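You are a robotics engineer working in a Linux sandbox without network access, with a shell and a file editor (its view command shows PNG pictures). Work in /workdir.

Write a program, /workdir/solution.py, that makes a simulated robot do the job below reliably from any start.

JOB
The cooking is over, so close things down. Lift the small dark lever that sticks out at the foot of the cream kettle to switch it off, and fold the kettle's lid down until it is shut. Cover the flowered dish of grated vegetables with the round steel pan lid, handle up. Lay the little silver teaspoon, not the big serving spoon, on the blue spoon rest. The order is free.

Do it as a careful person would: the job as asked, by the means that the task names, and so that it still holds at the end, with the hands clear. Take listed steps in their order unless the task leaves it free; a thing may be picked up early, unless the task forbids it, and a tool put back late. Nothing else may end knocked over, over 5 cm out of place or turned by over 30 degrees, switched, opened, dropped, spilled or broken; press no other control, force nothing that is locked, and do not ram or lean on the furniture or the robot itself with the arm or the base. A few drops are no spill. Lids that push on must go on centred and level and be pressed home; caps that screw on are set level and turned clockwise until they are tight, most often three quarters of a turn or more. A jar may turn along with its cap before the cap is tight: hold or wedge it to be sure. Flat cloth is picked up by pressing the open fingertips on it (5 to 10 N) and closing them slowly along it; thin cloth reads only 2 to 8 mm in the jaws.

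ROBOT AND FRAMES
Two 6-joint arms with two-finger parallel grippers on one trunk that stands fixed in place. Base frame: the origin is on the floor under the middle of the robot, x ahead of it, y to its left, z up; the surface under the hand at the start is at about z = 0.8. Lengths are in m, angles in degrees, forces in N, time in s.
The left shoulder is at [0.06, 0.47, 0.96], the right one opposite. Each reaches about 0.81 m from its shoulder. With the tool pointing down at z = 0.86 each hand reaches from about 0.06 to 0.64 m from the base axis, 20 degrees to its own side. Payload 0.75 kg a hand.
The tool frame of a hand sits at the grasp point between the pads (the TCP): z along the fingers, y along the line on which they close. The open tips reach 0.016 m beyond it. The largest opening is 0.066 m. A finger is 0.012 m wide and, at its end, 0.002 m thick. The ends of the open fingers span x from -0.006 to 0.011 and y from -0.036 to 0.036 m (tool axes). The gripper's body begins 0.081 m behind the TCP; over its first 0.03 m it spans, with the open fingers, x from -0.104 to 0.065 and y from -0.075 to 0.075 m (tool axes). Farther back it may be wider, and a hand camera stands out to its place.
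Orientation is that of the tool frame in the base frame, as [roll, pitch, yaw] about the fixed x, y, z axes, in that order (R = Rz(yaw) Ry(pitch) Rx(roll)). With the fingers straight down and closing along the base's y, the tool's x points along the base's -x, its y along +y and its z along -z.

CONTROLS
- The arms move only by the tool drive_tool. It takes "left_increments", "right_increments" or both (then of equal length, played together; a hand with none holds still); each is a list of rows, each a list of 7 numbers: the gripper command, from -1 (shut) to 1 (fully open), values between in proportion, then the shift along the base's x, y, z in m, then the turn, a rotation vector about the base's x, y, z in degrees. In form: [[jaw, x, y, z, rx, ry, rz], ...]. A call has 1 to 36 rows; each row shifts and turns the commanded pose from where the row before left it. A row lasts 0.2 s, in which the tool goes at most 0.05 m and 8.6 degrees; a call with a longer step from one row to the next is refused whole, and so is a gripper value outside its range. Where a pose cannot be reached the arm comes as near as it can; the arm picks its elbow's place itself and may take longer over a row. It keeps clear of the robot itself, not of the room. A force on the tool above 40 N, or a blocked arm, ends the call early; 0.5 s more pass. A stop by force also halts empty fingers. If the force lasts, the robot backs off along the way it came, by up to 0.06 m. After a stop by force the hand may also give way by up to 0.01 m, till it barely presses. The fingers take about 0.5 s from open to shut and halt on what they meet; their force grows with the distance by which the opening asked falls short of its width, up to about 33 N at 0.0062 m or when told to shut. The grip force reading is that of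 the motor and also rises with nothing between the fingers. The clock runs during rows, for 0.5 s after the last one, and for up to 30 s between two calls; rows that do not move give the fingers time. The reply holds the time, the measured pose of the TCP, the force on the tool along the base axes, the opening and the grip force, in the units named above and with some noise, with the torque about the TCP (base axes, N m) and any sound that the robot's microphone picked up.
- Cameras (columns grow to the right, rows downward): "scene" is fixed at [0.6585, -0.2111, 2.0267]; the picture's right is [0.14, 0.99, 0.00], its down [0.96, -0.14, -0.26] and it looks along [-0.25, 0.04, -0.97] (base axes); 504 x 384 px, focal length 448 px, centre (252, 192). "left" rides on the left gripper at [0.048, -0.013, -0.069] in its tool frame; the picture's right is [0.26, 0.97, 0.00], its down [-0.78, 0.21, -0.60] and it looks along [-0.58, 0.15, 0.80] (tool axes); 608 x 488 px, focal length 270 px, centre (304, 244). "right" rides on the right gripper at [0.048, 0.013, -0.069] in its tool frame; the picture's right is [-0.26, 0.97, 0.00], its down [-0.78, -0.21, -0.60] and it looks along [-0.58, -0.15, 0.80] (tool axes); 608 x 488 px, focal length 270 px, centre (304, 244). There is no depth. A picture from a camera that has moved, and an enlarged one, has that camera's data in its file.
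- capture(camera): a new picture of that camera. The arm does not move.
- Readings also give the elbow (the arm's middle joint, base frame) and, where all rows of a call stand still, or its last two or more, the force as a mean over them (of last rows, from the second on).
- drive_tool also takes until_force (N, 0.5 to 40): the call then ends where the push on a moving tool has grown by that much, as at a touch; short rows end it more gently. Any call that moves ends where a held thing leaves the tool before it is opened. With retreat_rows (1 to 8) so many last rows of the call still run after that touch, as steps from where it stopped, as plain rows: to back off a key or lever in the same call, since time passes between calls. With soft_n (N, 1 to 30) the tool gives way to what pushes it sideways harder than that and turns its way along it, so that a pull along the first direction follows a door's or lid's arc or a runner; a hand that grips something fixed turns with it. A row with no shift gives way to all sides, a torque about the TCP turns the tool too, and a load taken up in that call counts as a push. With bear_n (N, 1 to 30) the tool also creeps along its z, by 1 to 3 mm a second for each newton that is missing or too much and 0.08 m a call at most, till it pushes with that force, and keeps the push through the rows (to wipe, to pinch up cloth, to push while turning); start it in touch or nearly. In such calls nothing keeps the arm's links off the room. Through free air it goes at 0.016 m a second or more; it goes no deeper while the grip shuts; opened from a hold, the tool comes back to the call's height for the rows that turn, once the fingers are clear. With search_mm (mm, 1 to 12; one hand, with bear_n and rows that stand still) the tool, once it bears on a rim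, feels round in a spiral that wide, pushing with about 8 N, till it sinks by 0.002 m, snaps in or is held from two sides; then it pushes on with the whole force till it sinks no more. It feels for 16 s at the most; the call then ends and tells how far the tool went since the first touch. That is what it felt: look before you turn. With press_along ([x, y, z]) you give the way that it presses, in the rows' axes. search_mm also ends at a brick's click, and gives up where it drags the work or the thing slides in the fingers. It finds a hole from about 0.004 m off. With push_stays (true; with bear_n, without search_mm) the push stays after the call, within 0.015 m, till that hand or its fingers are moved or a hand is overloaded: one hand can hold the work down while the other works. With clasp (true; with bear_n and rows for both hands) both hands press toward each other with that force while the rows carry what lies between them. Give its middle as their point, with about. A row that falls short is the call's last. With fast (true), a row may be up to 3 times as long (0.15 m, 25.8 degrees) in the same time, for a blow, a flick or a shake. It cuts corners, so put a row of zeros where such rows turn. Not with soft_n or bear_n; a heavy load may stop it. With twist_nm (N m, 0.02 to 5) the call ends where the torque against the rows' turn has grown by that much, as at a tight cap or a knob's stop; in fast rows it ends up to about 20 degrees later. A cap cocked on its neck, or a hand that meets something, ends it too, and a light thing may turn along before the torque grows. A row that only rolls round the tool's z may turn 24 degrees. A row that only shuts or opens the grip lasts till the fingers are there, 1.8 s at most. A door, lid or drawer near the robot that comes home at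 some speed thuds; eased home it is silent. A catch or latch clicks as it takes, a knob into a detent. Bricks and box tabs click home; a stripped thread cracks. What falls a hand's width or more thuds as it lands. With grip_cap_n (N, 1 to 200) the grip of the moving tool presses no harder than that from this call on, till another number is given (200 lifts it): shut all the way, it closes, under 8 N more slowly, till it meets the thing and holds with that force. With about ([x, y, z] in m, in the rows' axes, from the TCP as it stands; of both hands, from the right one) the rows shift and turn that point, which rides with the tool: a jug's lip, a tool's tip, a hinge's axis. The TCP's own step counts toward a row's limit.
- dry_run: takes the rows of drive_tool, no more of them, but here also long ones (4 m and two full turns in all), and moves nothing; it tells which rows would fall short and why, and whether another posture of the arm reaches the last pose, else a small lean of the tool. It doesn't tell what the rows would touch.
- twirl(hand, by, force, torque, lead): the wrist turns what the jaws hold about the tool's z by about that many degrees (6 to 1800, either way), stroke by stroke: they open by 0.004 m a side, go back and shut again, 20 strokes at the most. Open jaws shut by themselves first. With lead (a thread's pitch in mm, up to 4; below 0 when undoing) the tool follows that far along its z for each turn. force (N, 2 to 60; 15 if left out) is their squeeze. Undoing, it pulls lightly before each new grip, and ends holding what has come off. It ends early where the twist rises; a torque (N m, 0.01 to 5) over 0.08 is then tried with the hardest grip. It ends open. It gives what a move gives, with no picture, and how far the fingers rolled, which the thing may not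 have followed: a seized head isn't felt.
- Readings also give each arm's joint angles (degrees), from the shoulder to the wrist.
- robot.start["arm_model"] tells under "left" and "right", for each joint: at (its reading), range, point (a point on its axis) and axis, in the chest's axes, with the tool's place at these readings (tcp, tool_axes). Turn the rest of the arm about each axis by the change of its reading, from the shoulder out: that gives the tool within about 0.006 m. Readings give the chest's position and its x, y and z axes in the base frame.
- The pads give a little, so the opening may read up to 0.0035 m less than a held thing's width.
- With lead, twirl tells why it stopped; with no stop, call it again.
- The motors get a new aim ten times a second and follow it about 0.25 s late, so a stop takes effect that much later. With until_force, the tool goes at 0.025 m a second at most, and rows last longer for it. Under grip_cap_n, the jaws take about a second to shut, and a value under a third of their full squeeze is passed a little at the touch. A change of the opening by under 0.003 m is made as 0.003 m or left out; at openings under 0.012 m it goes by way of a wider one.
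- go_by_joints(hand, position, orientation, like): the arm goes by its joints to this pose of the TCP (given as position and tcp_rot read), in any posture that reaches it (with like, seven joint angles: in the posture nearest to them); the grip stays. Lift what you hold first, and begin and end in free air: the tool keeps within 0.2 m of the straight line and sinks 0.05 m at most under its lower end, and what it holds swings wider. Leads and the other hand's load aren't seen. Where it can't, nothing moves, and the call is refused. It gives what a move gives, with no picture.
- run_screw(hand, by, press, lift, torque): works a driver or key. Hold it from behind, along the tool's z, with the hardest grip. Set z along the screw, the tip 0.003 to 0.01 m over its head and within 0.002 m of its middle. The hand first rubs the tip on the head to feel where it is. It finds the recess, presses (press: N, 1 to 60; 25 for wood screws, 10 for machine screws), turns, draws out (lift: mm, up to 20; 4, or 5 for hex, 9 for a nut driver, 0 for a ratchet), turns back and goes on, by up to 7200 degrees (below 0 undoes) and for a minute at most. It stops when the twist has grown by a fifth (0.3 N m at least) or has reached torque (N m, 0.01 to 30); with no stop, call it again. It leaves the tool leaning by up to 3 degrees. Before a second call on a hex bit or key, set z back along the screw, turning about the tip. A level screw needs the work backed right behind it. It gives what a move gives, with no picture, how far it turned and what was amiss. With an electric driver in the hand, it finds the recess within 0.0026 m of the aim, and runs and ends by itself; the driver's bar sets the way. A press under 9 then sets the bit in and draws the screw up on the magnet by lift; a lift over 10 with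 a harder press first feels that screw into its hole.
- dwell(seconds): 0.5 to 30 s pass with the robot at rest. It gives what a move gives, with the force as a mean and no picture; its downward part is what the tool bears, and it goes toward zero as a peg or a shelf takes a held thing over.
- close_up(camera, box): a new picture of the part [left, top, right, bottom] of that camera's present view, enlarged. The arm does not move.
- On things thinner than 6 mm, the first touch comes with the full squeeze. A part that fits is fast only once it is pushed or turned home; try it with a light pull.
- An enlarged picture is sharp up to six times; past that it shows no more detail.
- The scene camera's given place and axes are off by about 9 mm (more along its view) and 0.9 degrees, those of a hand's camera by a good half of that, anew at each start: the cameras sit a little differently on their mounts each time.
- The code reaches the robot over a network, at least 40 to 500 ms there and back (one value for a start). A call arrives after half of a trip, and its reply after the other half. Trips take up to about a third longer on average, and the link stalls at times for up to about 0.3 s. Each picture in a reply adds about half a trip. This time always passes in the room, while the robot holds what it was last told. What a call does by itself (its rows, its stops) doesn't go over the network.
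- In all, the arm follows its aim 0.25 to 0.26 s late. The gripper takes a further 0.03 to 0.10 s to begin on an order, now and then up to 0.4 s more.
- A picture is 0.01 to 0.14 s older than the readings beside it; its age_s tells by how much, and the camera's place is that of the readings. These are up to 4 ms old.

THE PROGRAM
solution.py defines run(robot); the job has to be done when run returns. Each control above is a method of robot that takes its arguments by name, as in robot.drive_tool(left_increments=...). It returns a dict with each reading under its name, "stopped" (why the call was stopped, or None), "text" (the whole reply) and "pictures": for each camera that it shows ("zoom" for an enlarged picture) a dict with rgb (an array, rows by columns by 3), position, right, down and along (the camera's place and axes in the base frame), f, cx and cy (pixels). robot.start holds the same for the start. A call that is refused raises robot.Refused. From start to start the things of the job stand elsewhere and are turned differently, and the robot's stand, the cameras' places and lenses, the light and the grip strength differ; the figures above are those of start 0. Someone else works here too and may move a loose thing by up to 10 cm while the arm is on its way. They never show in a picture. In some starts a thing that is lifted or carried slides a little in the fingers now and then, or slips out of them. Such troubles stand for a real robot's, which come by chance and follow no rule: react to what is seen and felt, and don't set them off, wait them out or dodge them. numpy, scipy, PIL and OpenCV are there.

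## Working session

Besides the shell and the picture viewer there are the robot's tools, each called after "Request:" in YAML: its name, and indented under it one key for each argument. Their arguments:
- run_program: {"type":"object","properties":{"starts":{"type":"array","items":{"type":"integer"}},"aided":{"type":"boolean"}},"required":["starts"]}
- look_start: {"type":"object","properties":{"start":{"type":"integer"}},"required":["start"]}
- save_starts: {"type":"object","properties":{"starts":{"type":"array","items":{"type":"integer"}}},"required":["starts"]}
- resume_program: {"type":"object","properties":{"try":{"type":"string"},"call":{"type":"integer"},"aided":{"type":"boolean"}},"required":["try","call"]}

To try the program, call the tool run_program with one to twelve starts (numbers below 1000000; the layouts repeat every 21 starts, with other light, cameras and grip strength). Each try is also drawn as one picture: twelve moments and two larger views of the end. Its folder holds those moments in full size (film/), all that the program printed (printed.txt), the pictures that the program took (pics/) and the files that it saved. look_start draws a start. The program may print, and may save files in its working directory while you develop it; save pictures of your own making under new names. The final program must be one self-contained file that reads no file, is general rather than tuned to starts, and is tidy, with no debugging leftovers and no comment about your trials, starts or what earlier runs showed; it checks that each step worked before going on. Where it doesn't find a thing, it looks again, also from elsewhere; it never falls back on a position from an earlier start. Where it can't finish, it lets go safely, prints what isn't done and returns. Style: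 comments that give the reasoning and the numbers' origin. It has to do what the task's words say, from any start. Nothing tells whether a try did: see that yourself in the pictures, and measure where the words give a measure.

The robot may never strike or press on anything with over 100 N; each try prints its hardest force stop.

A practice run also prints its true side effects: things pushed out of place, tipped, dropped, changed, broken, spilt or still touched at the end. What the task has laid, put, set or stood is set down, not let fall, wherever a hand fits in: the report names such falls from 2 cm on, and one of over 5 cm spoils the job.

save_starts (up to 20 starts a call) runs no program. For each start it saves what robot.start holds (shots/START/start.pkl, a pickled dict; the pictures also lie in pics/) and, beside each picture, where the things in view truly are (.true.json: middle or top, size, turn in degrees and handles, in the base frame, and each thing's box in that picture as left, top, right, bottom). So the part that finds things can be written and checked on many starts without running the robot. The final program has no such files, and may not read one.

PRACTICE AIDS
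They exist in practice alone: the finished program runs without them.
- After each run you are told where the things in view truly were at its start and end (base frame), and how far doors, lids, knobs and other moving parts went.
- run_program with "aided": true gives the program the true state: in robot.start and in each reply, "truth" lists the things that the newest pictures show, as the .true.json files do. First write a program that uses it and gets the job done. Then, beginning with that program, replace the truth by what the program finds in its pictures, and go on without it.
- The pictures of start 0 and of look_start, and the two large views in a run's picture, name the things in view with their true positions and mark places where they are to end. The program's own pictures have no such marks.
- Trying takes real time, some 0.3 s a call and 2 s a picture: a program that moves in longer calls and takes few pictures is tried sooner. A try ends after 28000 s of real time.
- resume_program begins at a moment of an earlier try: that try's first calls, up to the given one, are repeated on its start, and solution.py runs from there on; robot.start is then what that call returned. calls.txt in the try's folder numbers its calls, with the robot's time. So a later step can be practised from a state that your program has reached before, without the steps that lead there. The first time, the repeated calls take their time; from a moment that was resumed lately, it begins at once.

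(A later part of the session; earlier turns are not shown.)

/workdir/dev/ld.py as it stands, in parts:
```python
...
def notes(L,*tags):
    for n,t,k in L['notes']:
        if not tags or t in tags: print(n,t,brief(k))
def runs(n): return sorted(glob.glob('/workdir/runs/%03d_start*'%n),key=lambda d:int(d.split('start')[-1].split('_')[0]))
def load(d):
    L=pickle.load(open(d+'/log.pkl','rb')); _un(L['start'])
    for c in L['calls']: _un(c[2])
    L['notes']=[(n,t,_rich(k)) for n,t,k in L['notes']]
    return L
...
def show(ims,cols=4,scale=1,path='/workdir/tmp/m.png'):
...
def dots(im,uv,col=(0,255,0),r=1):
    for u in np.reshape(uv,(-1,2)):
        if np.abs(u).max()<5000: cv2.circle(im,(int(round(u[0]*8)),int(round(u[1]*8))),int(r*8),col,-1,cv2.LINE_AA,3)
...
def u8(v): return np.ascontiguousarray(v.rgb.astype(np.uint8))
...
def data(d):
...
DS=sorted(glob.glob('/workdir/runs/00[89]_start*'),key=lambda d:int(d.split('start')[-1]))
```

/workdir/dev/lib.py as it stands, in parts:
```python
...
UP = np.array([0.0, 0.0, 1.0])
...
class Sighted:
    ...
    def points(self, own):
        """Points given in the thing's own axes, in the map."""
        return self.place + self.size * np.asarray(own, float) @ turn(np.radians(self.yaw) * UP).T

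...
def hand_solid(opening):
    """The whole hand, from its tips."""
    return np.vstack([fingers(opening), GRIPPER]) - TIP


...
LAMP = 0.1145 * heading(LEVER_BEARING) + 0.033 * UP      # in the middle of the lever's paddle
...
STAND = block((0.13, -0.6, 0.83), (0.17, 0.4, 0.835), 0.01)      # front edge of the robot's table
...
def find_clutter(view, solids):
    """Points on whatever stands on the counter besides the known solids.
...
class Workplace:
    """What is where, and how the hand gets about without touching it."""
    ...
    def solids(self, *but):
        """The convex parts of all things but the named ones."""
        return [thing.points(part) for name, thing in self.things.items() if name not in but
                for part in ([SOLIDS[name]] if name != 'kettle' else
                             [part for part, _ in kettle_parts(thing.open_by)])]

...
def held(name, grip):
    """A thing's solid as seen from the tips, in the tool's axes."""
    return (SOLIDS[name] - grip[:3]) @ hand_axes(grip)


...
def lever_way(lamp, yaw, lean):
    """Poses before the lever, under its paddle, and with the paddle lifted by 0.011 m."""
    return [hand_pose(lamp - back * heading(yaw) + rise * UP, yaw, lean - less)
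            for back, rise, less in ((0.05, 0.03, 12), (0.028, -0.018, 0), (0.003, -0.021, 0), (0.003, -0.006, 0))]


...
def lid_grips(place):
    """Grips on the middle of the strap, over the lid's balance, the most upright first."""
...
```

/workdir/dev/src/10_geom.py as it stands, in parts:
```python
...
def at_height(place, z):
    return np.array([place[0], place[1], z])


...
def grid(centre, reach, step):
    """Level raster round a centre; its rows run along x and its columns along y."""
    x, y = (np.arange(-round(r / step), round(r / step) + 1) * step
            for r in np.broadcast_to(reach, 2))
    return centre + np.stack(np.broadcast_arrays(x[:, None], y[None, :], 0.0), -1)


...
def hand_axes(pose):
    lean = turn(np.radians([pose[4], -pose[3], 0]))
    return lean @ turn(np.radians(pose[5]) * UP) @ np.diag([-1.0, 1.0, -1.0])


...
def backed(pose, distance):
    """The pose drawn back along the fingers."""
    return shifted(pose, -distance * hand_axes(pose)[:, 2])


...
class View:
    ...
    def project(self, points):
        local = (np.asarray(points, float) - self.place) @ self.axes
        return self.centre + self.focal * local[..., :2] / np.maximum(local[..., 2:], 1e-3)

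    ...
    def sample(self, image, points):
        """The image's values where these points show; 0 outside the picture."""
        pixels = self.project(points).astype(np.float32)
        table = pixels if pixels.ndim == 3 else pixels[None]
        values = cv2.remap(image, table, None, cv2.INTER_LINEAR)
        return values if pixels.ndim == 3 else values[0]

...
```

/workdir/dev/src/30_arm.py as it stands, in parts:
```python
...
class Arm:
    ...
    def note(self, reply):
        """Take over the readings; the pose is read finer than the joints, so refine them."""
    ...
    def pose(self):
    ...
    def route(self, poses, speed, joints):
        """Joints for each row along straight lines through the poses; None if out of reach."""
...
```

```bash
cd /workdir && cat > tmp/v.py <<'E'
import sys; sys.path.insert(0,'/workdir/dev')
from ld import *
for d in runs(11):
    L=load(d); print(d); notes(L)
E
python3 tmp/v.py | cut -c1-330
```

```text
/workdir/runs/011_start0
8 survey things=spoon=(0.279 -0.194 0.800 y238 s0.69) rest=(0.349 -0.411 0.800 y283 s0.83) dish=(0.460 -0.190 0.800 y0 s1.00) lid=(0.662 -0.172 0.800 y43 s0.59) kettle=(0.439 0.043 0.800 y91 s0.82 o82) stirrer=(0.623 -0.094 0.800 y63 s0.81)
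16 plan grip=[-0.005,0.,0.003,0.,0.,-180.] seat=(array([ 0.3486, -0.4219,  0.807 ]), 282.8259549641412) room=0.03993
20 pick name=spoon score=0.8274 d=[-0.,-0.001,0.] yaw=0.1408 tip=[0.282,-0.189,0.862]
23 pick name=spoon score=0.7278 d=[0.,0.,0.] yaw=0.1063 tip=[0.282,-0.19,0.822]
30 pick name=spoon score=0.7249 d=[0.,-0.,0.] yaw=0.0005408 tip=[0.28,-0.191,0.802]
31 grip name=spoon opening=0.0051 tip=[-0.001,-0.,-0.002]
33 lifted 
35 rest score=0.9812 d=[-0.003,0.004,0.] yaw=3.445
42 down tip=[0.002,-0.,0.004]
43 trouble t=the arm stopped: stopped in row 1 (right hand): the force on the tool passed its limit at 48 N (the readings are from after the stop); the commanded pose is now the measured one
53 survey things=spoon=(0.346 -0.423 0.800 y281 s0.73) rest=(0.355 -0.413 0.800 y284 s0.82) dish=(0.460 -0.190 0.800 y0 s1.00) lid=(0.662 -0.172 0.800 y43 s0.59) kettle=(0.439 0.043 0.800 y91 s0.73 o82) stirrer=(0.623 -0.094 0.800 y63 s0.81)
53 trouble t=the hand finds no room for it
63 survey things=spoon=(0.346 -0.423 0.800 y281 s0.73) rest=(0.355 -0.413 0.800 y284 s0.82) dish=(0.460 -0.190 0.800 y0 s1.00) lid=(0.662 -0.172 0.800 y43 s0.59) kettle=(0.439 0.044 0.800 y91 s0.63 o82) stirrer=(0.623 -0.094 0.800 y63 s0.81)
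63 plan yaw=30.57 lean=50
67 lamp dot=0.4021492 d=[0.004,0.001,0.]
77 under tip=[0.002,-0.001,-0.022]
80 up tip=[0.001,-0.002,-0.007] heard=None
83 lamp dot=-0.014495611 d=[-0.01,0.01,0.]
83 plan hand=(-20, 45)
89 pressed tip=[-0.,-0.001,0.003]
90 plan grip=[0.007,0.,0.022,38.,0.,0.] way=[[0.667,-0.167,0.828,27.791,25.916,43.],[0.651,-0.256,0.828,27.791,25.916,43.],[0.651,-0.256,0.888,27.791,25.916,43.],[0.463,-0.184,0.887,14.235,35.233,68.]] room=0.01382
91 trouble t=there is no clear way
101 survey things=spoon=(0.346 -0.423 0.800 y281 s0.73) rest=(0.355 -0.413 0.800 y284 s0.82) dish=(0.460 -0.190 0.800 y0 s1.00) lid=(0.662 -0.172 0.800 y44 s0.58) kettle=(0.451 0.049 0.800 y89 s0.79 o0) stirrer=(0.627 -0.087 0.800 y63 s0.86)
101 plan grip=[0.005,0.,0.021,30.,0.,0.] way=[[0.666,-0.168,0.827,21.58,20.84,44.],[0.643,-0.187,0.827,21.58,20.84,44.],[0.643,-0.187,0.887,21.58,20.84,44.],[0.466,-0.189,0.886,28.366,9.767,19.]] room=0.007228
105 pick name=lid score=0.8793 d=[-0.,0.,0.] yaw=0 tip=[0.645,-0.189,0.875]
112 pick name=lid score=0.9028 d=[0.,-0.,0.] yaw=0 tip=[0.659,-0.175,0.838]
115 pick name=lid score=0.8351 d=[0.,0.,0.] yaw=0 tip=[0.666,-0.167,0.822]
116 grip name=lid opening=0.0051 tip=[0.,0.001,-0.]
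121 lifted tip=[0.644,-0.188,0.884]
128 over tip=[0.466,-0.19,0.885]
133 down tip=[0.465,-0.188,0.867]
143 survey things=spoon=(0.346 -0.423 0.800 y281 s0.74) rest=(0.355 -0.413 0.800 y284 s0.83) dish=(0.460 -0.190 0.800 y0 s1.00) lid=(0.662 -0.172 0.800 y44 s0.00) kettle=(0.451 0.049 0.800 y89 s0.79 o0) stirrer=(0.598 -0.073 0.800 y51 s0.82)
/workdir/runs/011_start4
8 survey things=spoon=(0.244 -0.137 0.800 y258 s0.57) rest=(0.383 -0.367 0.800 y78 s0.91) dish=(0.453 -0.145 0.800 y0 s0.89) lid=(0.651 -0.125 0.800 y41 s0.68) kettle=(0.429 0.086 0.800 y92 s0.83 o82) stirrer=(0.616 -0.045 0.800 y64 s0.90)
16 plan grip=[-0.005,0.,0.003,0.,0.,-180.] seat=(array([ 0.3883, -0.3582,  0.807 ]), 78.27837126976812) room=0.0383
19 pick name=spoon score=0.8529 d=[0.002,0.001,0.] yaw=0.6312 tip=[0.245,-0.131,0.861]
23 pick name=spoon score=0.1193 d=[0.015,0.008,0.] yaw=14.58 tip=[0.247,-0.131,0.823]
23 trouble t=the spoon is no longer where it was
33 survey things=spoon=(0.298 -0.117 0.800 y268 s0.53) rest=(0.383 -0.367 0.800 y78 s0.91) dish=(0.453 -0.145 0.800 y0 s0.89) lid=(0.651 -0.125 0.800 y41 s0.68) kettle=(0.430 0.086 0.800 y92 s0.83 o82) stirrer=(0.616 -0.045 0.800 y64 s0.89)
33 plan grip=[-0.005,0.,0.003,0.,0.,-180.] seat=(array([ 0.3883, -0.3582,  0.807 ]), 78.280135487103) room=0.02843
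37 pick name=spoon score=0.8521 d=[0.003,-0.001,0.] yaw=0.2611 tip=[0.299,-0.113,0.862]
43 pick name=spoon score=0.8481 d=[0.001,0.001,0.] yaw=0.1278 tip=[0.3,-0.113,0.822]
46 pick name=spoon score=0.8527 d=[-0.,0.001,0.] yaw=0.1394 tip=[0.302,-0.113,0.803]
47 grip name=spoon opening=0.0053 tip=[0.,0.,-0.]
49 lifted 
54 rest score=0.914 d=[0.,-0.002,0.] yaw=0.8341
57 down tip=[0.001,-0.,0.002]
60 released 
68 survey things=spoon=(0.390 -0.364 0.800 y75 s0.91) rest=(0.383 -0.367 0.800 y78 s0.91) dish=(0.453 -0.145 0.800 y0 s0.89) lid=(0.651 -0.125 0.800 y41 s0.68) kettle=(0.429 0.086 0.800 y93 s0.71 o82) stirrer=(0.616 -0.045 0.800 y64 s0.90)
68 trouble t=the hand finds no room for it
78 survey things=spoon=(0.390 -0.364 0.800 y75 s0.91) rest=(0.383 -0.367 0.800 y78 s0.91) dish=(0.453 -0.145 0.800 y0 s0.89) lid=(0.651 -0.125 0.800 y41 s0.68) kettle=(0.430 0.086 0.800 y92 s0.71 o82) stirrer=(0.616 -0.046 0.800 y64 s0.90)
78 trouble t=the hand finds no room for it
88 survey things=spoon=(0.390 -0.364 0.800 y75 s0.91) rest=(0.383 -0.367 0.800 y78 s0.91) dish=(0.453 -0.145 0.800 y0 s0.89) lid=(0.651 -0.125 0.800 y41 s0.68) kettle=(0.430 0.085 0.800 y92 s0.69 o82) stirrer=(0.616 -0.045 0.800 y64 s0.90)
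88 plan hand=(-20, 45)
94 pressed tip=[-0.,-0.,-0.001]
95 plan grip=[0.007,0.,0.022,38.,0.,0.] way=[[0.656,-0.12,0.827,28.679,24.93,41.],[0.641,-0.209,0.827,28.679,24.93,41.],[0.641,-0.209,0.887,28.679,24.93,41.],[0.459,-0.143,0.887,36.528,10.474,16.]] room=0.01203
96 trouble t=there is no clear way
106 survey things=spoon=(0.390 -0.364 0.800 y75 s0.91) rest=(0.383 -0.367 0.800 y78 s0.91) dish=(0.453 -0.145 0.800 y0 s0.89) lid=(0.651 -0.125 0.800 y41 s0.68) kettle=(0.430 0.085 0.800 y92 s0.68 o0) stirrer=(0.616 -0.045 0.800 y64 s0.89)
106 plan grip=[0.007,0.,0.022,38.,0.,0.] way=[[0.656,-0.12,0.827,28.679,24.93,41.],[0.641,-0.209,0.827,28.679,24.93,41.],[0.641,-0.209,0.887,28.679,24.93,41.],[0.459,-0.143,0.887,36.528,10.474,16.]] room=0.01207
111 pick name=lid score=0.911 d=[0.,-0.001,0.] yaw=0 tip=[0.627,-0.143,0.87]
117 pick name=lid score=0.8213 d=[0.001,0.001,0.] yaw=0 tip=[0.647,-0.128,0.838]
120 pick name=lid score=0.7828 d=[0.001,0.001,0.] yaw=0 tip=[0.657,-0.121,0.822]
121 grip name=lid opening=0.0053 tip=[0.,-0.,-0.001]
127 lifted tip=[0.643,-0.21,0.885]
134 over tip=[0.46,-0.143,0.887]
138 down tip=[0.459,-0.144,0.867]
148 survey things=spoon=(0.390 -0.364 0.800 y75 s0.91) rest=(0.383 -0.367 0.800 y78 s0.91) dish=(0.453 -0.145 0.800 y0 s0.89) lid=(0.652 -0.125 0.800 y41 s0.00) kettle=(0.430 0.085 0.800 y92 s0.68 o0) stirrer=(0.616 -0.045 0.800 y64 s0.88)
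/workdir/runs/011_start7
8 survey things=spoon=(0.314 -0.087 0.800 y69 s0.64) rest=(0.343 -0.352 0.800 y50 s0.76) dish=(0.453 -0.138 0.800 y0 s0.99) lid=(0.655 -0.122 0.800 y40 s0.68) kettle=(0.434 0.097 0.800 y90 s0.91 o82) stirrer=(0.621 -0.037 0.800 y62 s0.83)
16 plan grip=[-0.005,0.,0.003,0.,0.,0.] seat=(array([ 0.3518, -0.3467,  0.807 ]), 50.221720900069556) room=0.01866
20 pick name=spoon score=0.7633 d=[-0.,-0.001,0.] yaw=0.1025 tip=[0.312,-0.092,0.862]
23 pick name=spoon score=0.7956 d=[-0.,-0.,0.] yaw=-0.08467 tip=[0.312,-0.092,0.822]
25 pick name=spoon score=0.8017 d=[0.,-0.,0.] yaw=-0.04067 tip=[0.311,-0.094,0.803]
26 grip name=spoon opening=0.0053 tip=[-0.001,-0.001,-0.001]
28 lifted 
31 rest score=0.9967 d=[-0.005,-0.006,0.] yaw=0.3558
33 down tip=[0.001,-0.001,0.003]
36 released 
44 survey things=spoon=(0.352 -0.348 0.800 y49 s0.88) rest=(0.343 -0.352 0.800 y50 s0.76) dish=(0.453 -0.138 0.800 y0 s0.99) lid=(0.655 -0.122 0.800 y40 s0.68) kettle=(0.435 0.097 0.800 y90 s0.88 o82) stirrer=(0.621 -0.037 0.800 y62 s0.82)
44 plan yaw=29.76 lean=50
49 lamp dot=0.40577507 d=[0.001,-0.002,0.]
59 under tip=[-0.,-0.003,-0.016]
63 up tip=[-0.003,-0.003,-0.007] heard=None
66 lamp dot=0.062395096 d=[0.005,0.01,0.]
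66 plan hand=(-20, 45)
72 pressed tip=[-0.,0.,0.001]
73 plan grip=[0.007,0.,0.022,38.,0.,0.] way=[[0.66,-0.117,0.828,29.11,24.426,40.],[0.644,-0.206,0.828,29.11,24.426,40.],[0.644,-0.206,0.888,29.11,24.426,40.],[0.458,-0.134,0.887,29.11,24.426,40.]] room=0.01738
77 pick name=lid score=0.9096 d=[0.001,0.,0.] yaw=0 tip=[0.634,-0.14,0.87]
80 pick name=lid score=0.8091 d=[0.,0.,0.] yaw=0 tip=[0.652,-0.124,0.838]
82 pick name=lid score=0.773 d=[-0.,-0.,0.] yaw=0 tip=[0.66,-0.117,0.822]
83 grip name=lid opening=0.0049 tip=[-0.001,0.001,-0.]
85 trouble t=the arm stopped: stopped in row 4 (right hand): the held thing left the tool; the commanded pose is now the measured one
95 survey things=spoon=(0.352 -0.348 0.800 y49 s0.88) rest=(0.342 -0.352 0.800 y50 s0.76) dish=(0.453 -0.138 0.800 y0 s0.99) lid=(0.638 -0.210 0.800 y42 s0.85) kettle=(0.446 0.101 0.800 y90 s0.81 o0) stirrer=(0.620 -0.039 0.800 y63 s0.81)
95 plan grip=[0.004,0.,0.021,20.,0.,0.] way=[[0.641,-0.208,0.826,14.863,13.383,42.],[0.656,-0.234,0.826,14.863,13.383,42.],[0.656,-0.234,0.886,14.863,13.383,42.],[0.456,-0.137,0.886,19.126,5.847,17.]] room=0.007253
100 pick name=lid score=0.911 d=[-0.,-0.,0.] yaw=0 tip=[0.625,-0.22,0.878]
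103 pick name=lid score=0.9025 d=[0.,-0.,0.] yaw=0 tip=[0.636,-0.212,0.84]
105 pick name=lid score=0.9028 d=[0.,0.,0.] yaw=0 tip=[0.641,-0.209,0.82]
106 grip name=lid opening=0.0049 tip=[0.001,-0.001,-0.]
109 trouble t=the arm stopped: stopped in row 2 (right hand): the force on the tool passed its limit at 40 N (the readings are from after the stop); the commanded pose is now the measured one
119 survey things=spoon=(0.352 -0.348 0.800 y49 s0.88) rest=(0.342 -0.352 0.800 y50 s0.76) dish=(0.453 -0.138 0.800 y0 s0.99) lid=(0.650 -0.236 0.800 y42 s0.79) kettle=(0.446 0.100 0.800 y90 s0.81 o0) stirrer=(0.620 -0.039 0.800 y63 s0.81)
```

View /workdir/runs/011_start7/film.png

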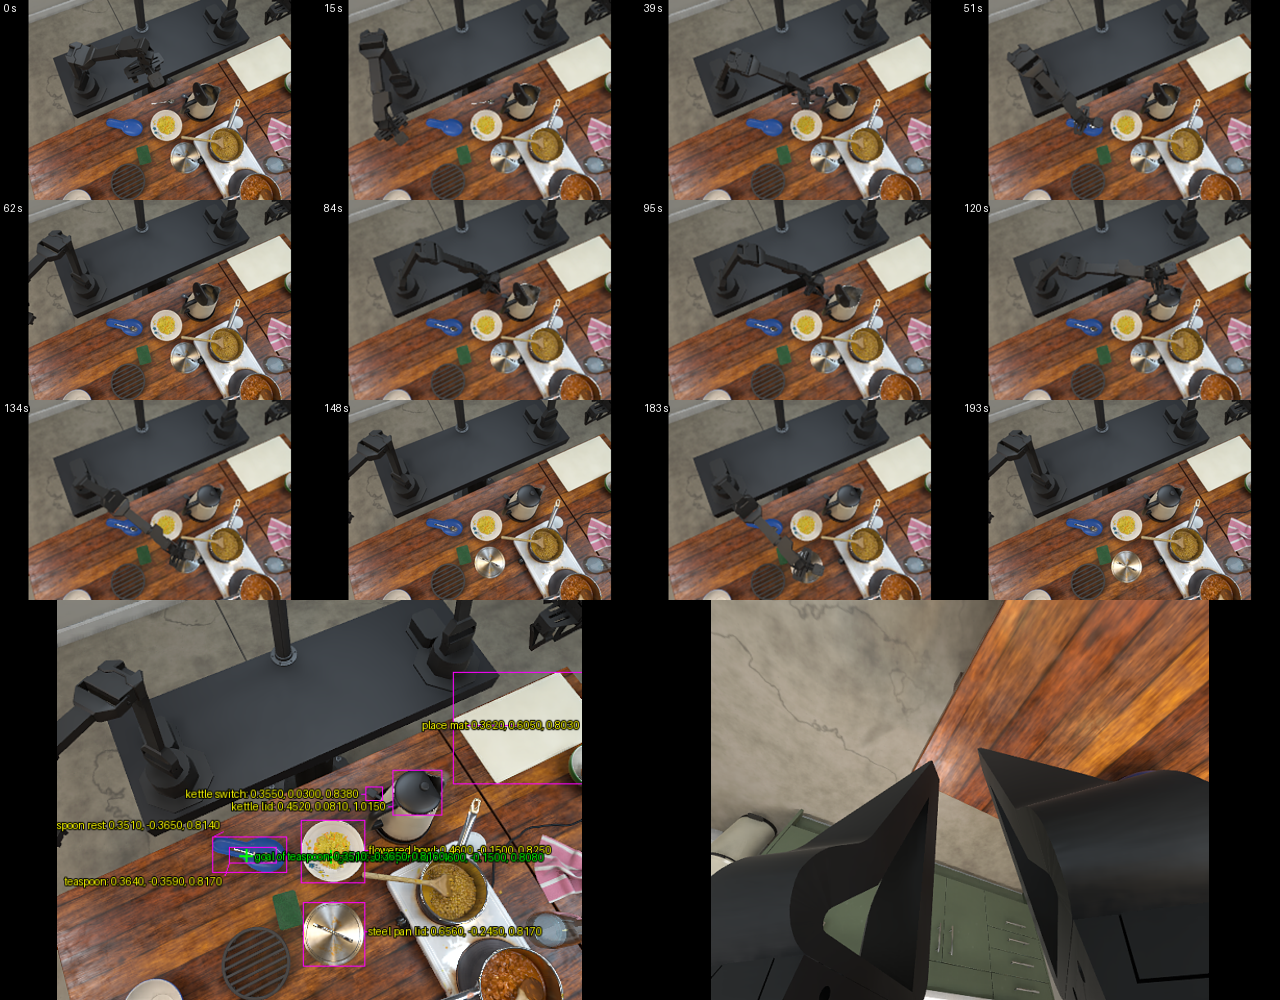

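```bash
cd /workdir && cat > tmp/v.py <<'E'
import sys; sys.path.insert(0,'/workdir/dev')
from ld import *
def dump(d,a,b):
    L=load(d); print(d)
    for i in range(a,b):
        n,k,r=L['calls'][i]
        if n!='drive_tool': continue
        T={t['name']:t for t in r.get('truth') or []}
        rows=np.array(k['right_increments'])
        print(i,r['time'],len(rows),r['right_position'],np.round(r['right_joint angles']).astype(int),'F',r['right_contact_force'],r['right_width'],r.get('heard',''),(r['stopped'] or '')[:30],[(T[x]['now'],T[x]['pivot']) for x in ('kettle switch',) if x in T])
dump(runs(11)[0],32,45); dump(runs(11)[0],63,90); dump(runs(11)[2],105,111)
L=load(runs(11)[1]); last=None
for i,(n,k,r) in enumerate(L['calls']):
    for t in r.get('truth') or []:
        if t['name']=='kettle switch' and t['now']!=last: last=t['now']; print(i,n,r.get('time'),t['now'],r.get('heard'),r.get('right_position'))
E
python3 tmp/v.py | cut -c1-230
```

```text
/workdir/runs/011_start0
33 54.8 13 [0.3472, -0.4195, 0.8605] [  9   2   0 129   2  50 -93] F [-12.0, 0.0, 0.4] 0.0051   [(14.0, [0.377, -0.006, 0.838])]
35 57.5 6 [0.3431, -0.4197, 0.8291] [ 10   6   0 132   0  43 -91] F [2.9, -0.4, 8.1] 0.0051   [(14.0, [0.377, -0.006, 0.838])]
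36 58.5 2 [0.3455, -0.4196, 0.8289] [ 10   6   0 132   0  42 -91] F [-16.7, 1.2, 16.4] 0.0051   [(14.0, [0.377, -0.006, 0.838])]
37 59.6 2 [0.3492, -0.4211, 0.8287] [ 10   6   0 132   0  42 -92] F [-21.3, 2.0, 21.0] 0.0051   [(14.0, [0.377, -0.006, 0.838])]
38 60.7 2 [0.3487, -0.4214, 0.8286] [ 10   6   0 132   0  42 -92] F [-1.4, 2.9, 23.4] 0.0051   [(14.0, [0.377, -0.006, 0.838])]
39 61.8 2 [0.3481, -0.4216, 0.8285] [  9   6   0 132   0  42 -92] F [-5.9, 2.6, 26.3] 0.0051   [(14.0, [0.377, -0.006, 0.838])]
40 62.9 2 [0.3481, -0.4216, 0.8285] [ 10   6   0 132   0  42 -91] F [-5.9, 0.8, 32.2] 0.0051   [(14.0, [0.377, -0.006, 0.838])]
42 64.0 2 [0.3464, -0.4218, 0.8291] [ 10   6   0 132   0  43 -91] F [4.2, 2.3, -0.9] 0.0097  stopped in row 1 (right hand): [(14.0, [0.377, -0.006, 0.838])]
43 66.1 2 [0.3464, -0.4217, 0.8291] [ 10   6   0 132   0  42 -91] F [4.5, 0.6, 2.7] 0.0194   [(14.0, [0.377, -0.006, 0.838])]
44 67.3 3 [0.3449, -0.422, 0.8649] [ 10   1   0 130   0  51 -91] F [-1.4, -0.8, -10.7] 0.0197   [(14.0, [0.377, -0.006, 0.838])]
/workdir/runs/011_start0
63 97.3 2 [0.2066, -0.7053, 1.0913] [-58 -15   0 100   0  96 -12] F [0.4, 1.3, -1.9] 0.0659   [(14.0, [0.377, -0.006, 0.838])]
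64 103.1 25 [0.2937, -0.0608, 0.8711] [ 70  18   0 113 -54  31  85] F [-4.0, -13.7, 2.6] 0.0659   [(14.0, [0.377, -0.006, 0.838])]
65 104.2 2 [0.297, -0.0589, 0.8732] [ 70  18   0 113 -53  30  84] F [-0.3, 2.0, -6.3] 0.0659   [(14.0, [0.377, -0.006, 0.838])]
67 106.2 2 [0.297, -0.0573, 0.8749] [ 70  18   0 113 -53  29  84] F [0.6, 5.7, -6.0] 0.0124   [(14.0, [0.377, -0.006, 0.838])]
68 108.1 6 [0.3175, -0.0512, 0.8274] [  70   27    0  117 -101   30  133] F [1.5, 3.0, 5.5] 0.0124   [(14.0, [0.377, -0.006, 0.838])]
69 109.2 2 [0.3191, -0.048, 0.8258] [  70   28    0  116 -100   30  131] F [-4.1, -10.7, 5.3] 0.0124   [(14.0, [0.377, -0.006, 0.838])]
70 110.8 5 [0.3363, -0.0352, 0.8191] [ 68  31   0 112 -99  28 129] F [-11.5, -17.1, 5.9] 0.0127   [(14.0, [0.382, -0.002, 0.838])]
71 111.9 2 [0.3405, -0.0364, 0.8199] [  68   31    0  112 -100   28  129] F [-6.8, -1.9, -8.6] 0.0124   [(13.1, [0.386, -0.002, 0.838])]
72 113.0 2 [0.3403, -0.0362, 0.8212] [ 68  31   0 111 -98  29 127] F [-2.9, -5.5, -11.7] 0.0127   [(11.7, [0.386, -0.002, 0.838])]
73 114.0 2 [0.3411, -0.0319, 0.832] [  68   30    0  111 -100   29  128] F [5.4, 13.5, -11.2] 0.0124 click  [(-0.0, [0.389, 0.002, 0.838])]
74 115.1 2 [0.3411, -0.0355, 0.828] [  68   30    0  112 -100   29  129] F [0.3, 0.1, 3.4] 0.0124   [(0.0, [0.389, 0.002, 0.838])]
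75 116.1 2 [0.341, -0.0356, 0.8232] [ 68  30   0 112 -99  29 128] F [-6.0, -12.6, 4.3] 0.0124   [(0.0, [0.389, 0.002, 0.838])]
77 118.1 5 [0.3406, -0.0359, 0.836] [ 68  29   0 111 -94  28 123] F [0.6, 2.2, -10.9] 0.0127   [(-0.0, [0.389, 0.002, 0.838])]
78 119.2 2 [0.34, -0.0356, 0.8367] [ 68  28   0 112 -96  28 124] F [7.8, 14.2, -11.0] 0.0124   [(-0.0, [0.389, 0.002, 0.838])]
79 120.3 2 [0.3392, -0.036, 0.8381] [ 68  28   0 112 -94  28 123] F [0.5, 2.2, -11.7] 0.0124   [(-0.0, [0.389, 0.003, 0.838])]
80 122.5 8 [0.3052, -0.0555, 0.8806] [ 69  18   0 112 -53  30  82] F [-0.4, -1.0, -9.5] 0.0124   [(0.0, [0.389, 0.003, 0.838])]
81 124.0 2 [0.3061, -0.0553, 0.882] [ 69  18   0 112 -52  30  82] F [0.1, -2.0, -10.1] 0.0659   [(0.0, [0.389, 0.003, 0.838])]
83 126.0 2 [0.3057, -0.0545, 0.8829] [ 69  18   0 112 -52  30  82] F [0.4, 1.1, -8.9] 0.0035   [(0.0, [0.389, 0.003, 0.838])]
84 128.7 10 [0.4091, -0.0712, 1.1027] [ 41   9   0  81  28  53 -37] F [-14.8, -10.7, -7.8] 0.0035   [(0.0, [0.389, 0.003, 0.838])]
85 129.8 2 [0.407, -0.0738, 1.1045] [ 41   8   0  82  26  52 -37] F [16.5, 12.4, 6.8] 0.0035   [(0.0, [0.389, 0.003, 0.838])]
86 133.5 15 [0.4054, 0.029, 1.045] [ 51  24   0  71  20  45 -27] F [2.7, 3.0, 7.6] 0.0035 click  [(0.0, [0.389, 0.003, 0.838])]
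87 135.0 4 [0.4071, 0.0337, 1.0354] [ 51  25   0  71  21  44 -28] F [-0.1, -0.5, 7.8] 0.0035   [(0.0, [0.389, 0.003, 0.838])]
89 136.9 5 [0.4065, 0.0364, 1.0703] [ 51  25   0  64  18  50 -24] F [-14.8, -19.2, -8.9] 0.0035   [(0.0, [0.389, 0.003, 0.838])]
/workdir/runs/011_start7
105 177.5 2 [0.6487, -0.2251, 0.8399] [ 19  54   0  48  14  60 -20] F [-16.2, -6.0, 2.4] 0.0049   [(0.0, [0.389, 0.049, 0.838])]
106 179.3 6 [0.6608, -0.2489, 0.8423] [ 16  56   0  44  14  63 -23] F [-30.6, -8.5, -1.1] 0.0049   [(0.0, [0.389, 0.049, 0.838])]
107 181.3 7 [0.6664, -0.2486, 0.9085] [ 16  56   0  31  13  74 -20] F [-11.3, -3.6, -8.1] 0.0049   [(0.0, [0.389, 0.049, 0.838])]
108 182.7 2 [0.66, -0.2493, 0.8903] [ 16  54   0  37  14  71 -21] F [20.9, 6.2, 1.9] 0.0049  stopped in row 2 (right hand): [(0.0, [0.389, 0.049, 0.838])]
109 183.9 2 [0.6601, -0.249, 0.8919] [ 16  54   0  37  14  71 -21] F [-18.1, -4.8, -5.1] 0.0201   [(0.0, [0.389, 0.049, 0.838])]
110 185.2 3 [0.6515, -0.2566, 0.9268] [ 16  50   0  38  14  74 -21] F [32.4, 10.1, 1.0] 0.0201   [(0.0, [0.389, 0.049, 0.838])]
0 drive_tool 3.9 14.0 None [0.2011, -0.7054, 1.0986]
95 drive_tool 156.8 -0.0 click [0.4054, 0.0801, 1.076]
```

```bash
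cd /workdir && cat >> dev/ld.py <<'E'
class Fake:
    def __init__(s,start): s.start=start
def offline(L,k=0,errors=None):
    """Workplace as after the k-th survey of a log"""
    w=Workplace(Fake(L['start'])); n,_,S=[x for x in L['notes'] if x[1]=='survey'][k]
    w.things=dict(S['things']); w.clutter=find_clutter(S['view'],w.solids())
    r=[c[2] for c in L['calls'][:n] if c[0]=='drive_tool'][-1]; w.arm.note(r); w.arm.yaw=-45
    e=[x[2]['errors'] for x in L['notes'] if 'errors' in x[2]]
    if e: w.arm.errors=e[-1]
    return w,S['view']
def nearest(w,pose,opening,load=np.zeros((0,3)),but=()):
    P=pose[:3]+np.vstack([hand_solid(opening),load])@hand_axes(pose).T; out={}
    G={'stand':STAND,'clutter':w.clutter}
    for n in w.things:
        if n not in but: G[n]=np.vstack(w.solids(*[m for m in w.things if m!=n]))
    for n,g in G.items():
        d,i=cKDTree(g).query(P); j=d.argmin()
        if d[j]<.04: out[n]=(round(d[j]*1e3),tuple((g[i[j]]).round(3)))
    j=w.arm.route([w.arm.pose,pose],.5,w.arm.joints)
    return out,(np.degrees(j[-1]).round().astype(int) if j else None)
E
cat > tmp/v.py <<'E'
import sys; sys.path.insert(0,'/workdir/dev')
from ld import *
np.set_printoptions(legacy='1.25')
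L=load(runs(11)[1]); w,v=offline(L,2); K=w.things['kettle']
for p in lever_way(K.points(LAMP),32,50): print(nearest(w,p,.012,but=['kettle']))
ims=[]
for d in runs(11):
  L=load(d); w,v=offline(L,0); C=w.clutter
  im=u8(v); dots(im,v.project(C[np.abs(C[:,2]-.805)<.001]),(0,255,0),1.5); dots(im,v.project(C[np.abs(C[:,2]-.89)<.001]*[1,1,0]+[0,0,.805]),(255,0,255),1.5); ims.append(im)
L=load(runs(11)[1]); w,v=offline(L,2); C=w.clutter; im=u8(v); dots(im,v.project(C[np.abs(C[:,2]-.805)<.001]),(0,255,0),1.5); ims.append(im)
show(ims,2,.5)
L=load(runs(11)[0]); w,v=offline(L,0); lid=w.things['lid']
for grip in list(lid_grips(w))[:5]:
    print(grip[3:]); 
    for p in (backed(lid.pose(grip),.06),lid.pose(grip)): print('  ',nearest(w,p,.045,but=['lid']))
grip=list(lid_grips(w))[2]
for p in [x[2] for x in L['notes'] if x[1]=='plan' and 'way' in x[2]][0]['way']: print(nearest(w,p,.01,held('lid',grip),but=['lid']))
# force vs elbow
R=[]
for d in runs(11)+runs(10)+runs(9):
    L=pickle.load(open(d+'/log.pkl','rb'))
    R+=[(c[2]['right_joint angles'][3],np.linalg.norm(c[2]['right_contact_force'])) for c in L['calls'] if c[0]=='drive_tool']
R=np.array(R)
for a in range(30,140,10):
    m=(R[:,0]>=a)&(R[:,0]<a+10)
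    if m.any(): print(a,m.sum(),R[m,1].max().round())
E
python3 tmp/v.py | cut -c1-230
```

```text
({'clutter': (25, (0.29, -0.01, 0.835))}, array([ 73,  23, 102, -48,  33,  77]))
({'stand': (16, (0.17, -0.026, 0.835)), 'clutter': (1, (0.295, 0.02, 0.835))}, array([ 74,  32, 106, -90,  31, 120]))
({'stand': (30, (0.17, -0.026, 0.835)), 'clutter': (1, (0.29, -0.01, 0.835))}, array([ 72,  35, 101, -88,  29, 116]))
({'stand': (38, (0.17, -0.026, 0.835)), 'clutter': (6, (0.295, 0.02, 0.835))}, array([ 72,  33, 101, -84,  30, 112]))
[20.  0.  0.]
   ({'stirrer': (3, (0.582, -0.192, 1.06))}, array([ 24,  61,  24,   7,  76, -20]))
   ({'dish': (40, (0.549, -0.201, 0.851)), 'stirrer': (3, (0.585, -0.189, 1.052))}, None)
[30.  0.  0.]
   ({'stirrer': (22, (0.579, -0.19, 1.053))}, array([ 23,  46,  56,  13,  50, -27]))
   ({'dish': (29, (0.549, -0.201, 0.851)), 'stirrer': (22, (0.578, -0.192, 1.057))}, array([ 24,  57,  45,  12,  50, -25]))
[38.  0.  0.]
   ({'stirrer': (20, (0.595, -0.172, 1.045))}, array([ 21,  41,  70,  23,  36, -37]))
   ({'dish': (22, (0.547, -0.211, 0.851)), 'stirrer': (38, (0.618, -0.127, 1.014))}, array([ 23,  52,  58,  21,  36, -34]))
[45.  0.  0.]
   ({'dish': (29, (0.538, -0.234, 0.851)), 'stirrer': (17, (0.589, -0.181, 1.047))}, array([ 20,  38,  79,  40,  25, -53]))
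   ({'dish': (15, (0.546, -0.215, 0.851)), 'stirrer': (36, (0.609, -0.14, 1.018))}, array([ 22,  50,  66,  36,  26, -48]))
[52.  0.  0.]
   ({'dish': (13, (0.535, -0.239, 0.851)), 'stirrer': (26, (0.581, -0.188, 1.05))}, array([ 19,  37,  87,  70,  20, -84]))
   ({'dish': (8, (0.54, -0.23, 0.851))}, array([ 21,  48,  72,  62,  19, -74]))
({'clutter': (1, (0.68, -0.09, 0.805)), 'dish': (24, (0.547, -0.211, 0.851)), 'stirrer': (37, (0.618, -0.127, 1.014))}, array([ 23,  52,  58,  21,  36, -33]))
({'clutter': (18, (0.6, -0.35, 0.805)), 'dish': (37, (0.529, -0.247, 0.851))}, array([ 14,  43,  75,  34,  32, -53]))
({'clutter': (35, (0.6, -0.35, 0.835)), 'dish': (31, (0.544, -0.22, 0.851))}, array([ 14,  38,  72,  28,  39, -46]))
({'dish': (14, (0.532, -0.147, 0.851)), 'kettle': (15, (0.441, -0.095, 0.873))}, array([ 25,  17, 108,  47,  35, -77]))
30 4 34.0
40 16 32.0
50 36 35.0
60 20 31.0
70 41 27.0
80 14 22.0
90 93 20.0
100 113 22.0
110 102 21.0
120 63 17.0
130 8 33.0
```

View /workdir/tmp/m.png

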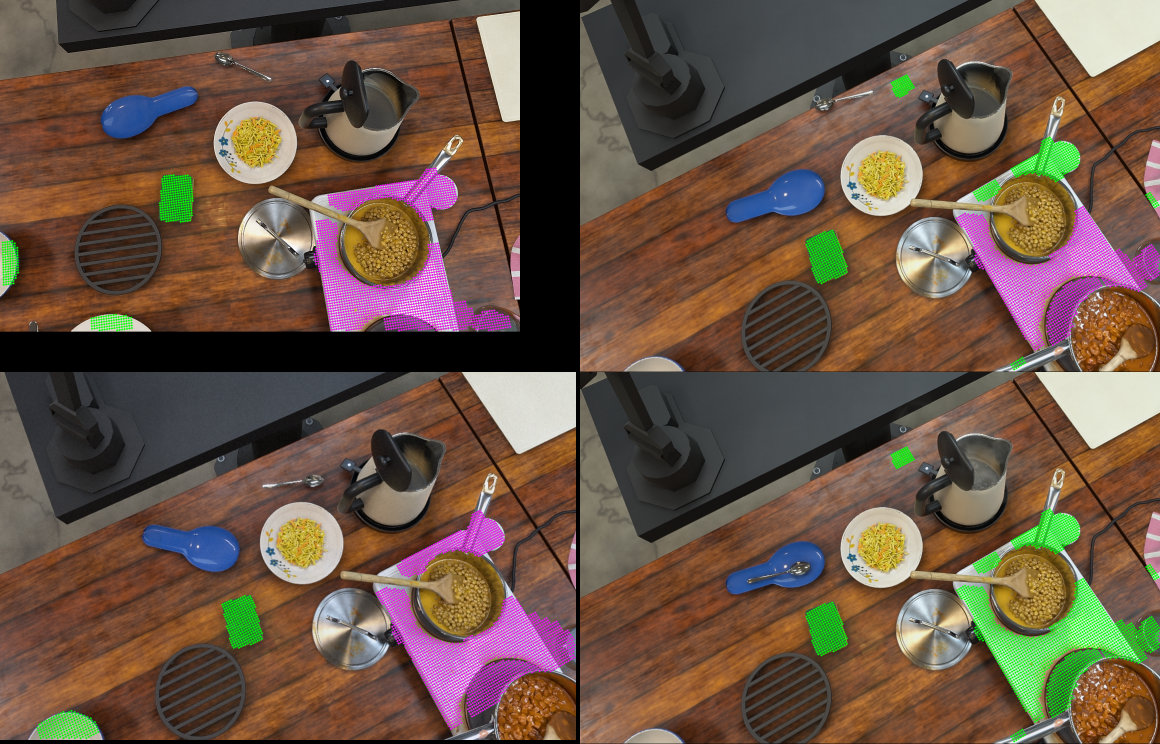

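```bash
cd /workdir && cat > tmp/v.py <<'E'
import sys; sys.path.insert(0,'/workdir/dev')
from ld import *
ims=[]
def crop(v,c,r=.125,s=.0008): 
    g=grid(c,r,s); return v.sample(v.rgb*(.45+.55*v.free[...,None]),g)
for d in runs(11)[:2]:
    L=load(d)
    for n,t,k in L['notes']:
        if 'above' in k: ims.append(crop(k['above'],at_height(k['tip'],.86)))
        if t=='over': h=cv2.resize(k['view'].rgb,None,fx=.52,fy=.52)
    S=[x[2] for x in L['notes'] if x[1]=='survey'][-1]
    ims+=[crop(S['view'],S['things']['dish'].place+.05*UP),h]
for d in runs(11):
    L=load(d); S=[x[2] for x in L['notes'] if x[1]=='survey']
    ims+=[crop(S[-1]['view'],S[-1]['things']['rest'].place+.01*UP)]
L=load(runs(11)[0]); ims+=[cv2.resize(k['view'].rgb,None,fx=.52,fy=.52) for n,t,k in L['notes'] if t in('rest','under')]
show(ims,5,1)
E
python3 tmp/v.py
```

```text
(no output)
```

View /workdir/tmp/m.png

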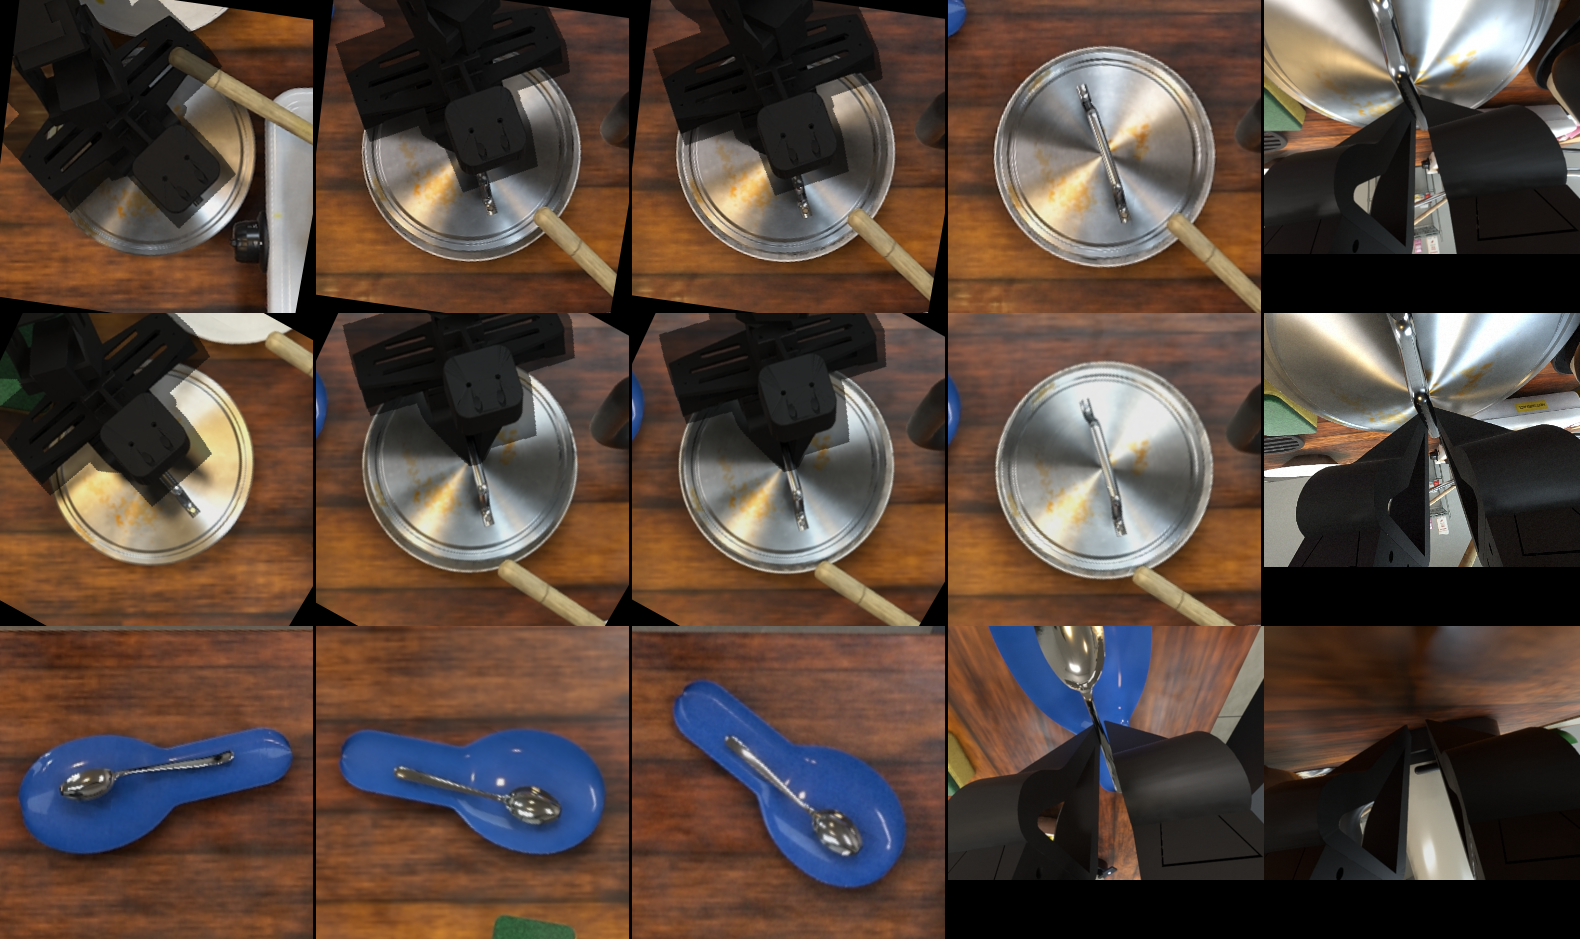

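```bash
cd /workdir && cat > tmp/v.py <<'E'
import sys; sys.path.insert(0,'/workdir/dev')
from ld import *
res=pickle.load(open('tmp/res.pkl','rb'))
V=[]
for d in DS:
    D=data(d); K=res[d,'kettle']
    V+=[(D['survey'],K,'on')]
for d in DS[:8]:
    D=data(d); K=res[d,'kettle']
    V+=[(D['lever2'],K,'on')]
for d in runs(11):
    L=load(d); S=[x[2] for x in L['notes'] if x[1]=='survey']
    V+=[(S[-1]['view'],S[-1]['things']['kettle'],'off')]
    V+=[(k['view'],S[0]['things']['kettle'],'h') for n,t,k in L['notes'] if t=='lamp']
pickle.dump(V,open('tmp/lamp.pkl','wb'))
ims=[]
for v,K,s in V:
    g=grid(K.points(LAMP),.024,.0005); ims.append(v.sample(v.rgb,g))
show(ims,9,1.6)
E
python3 tmp/v.py
```

```text
(no output)
```

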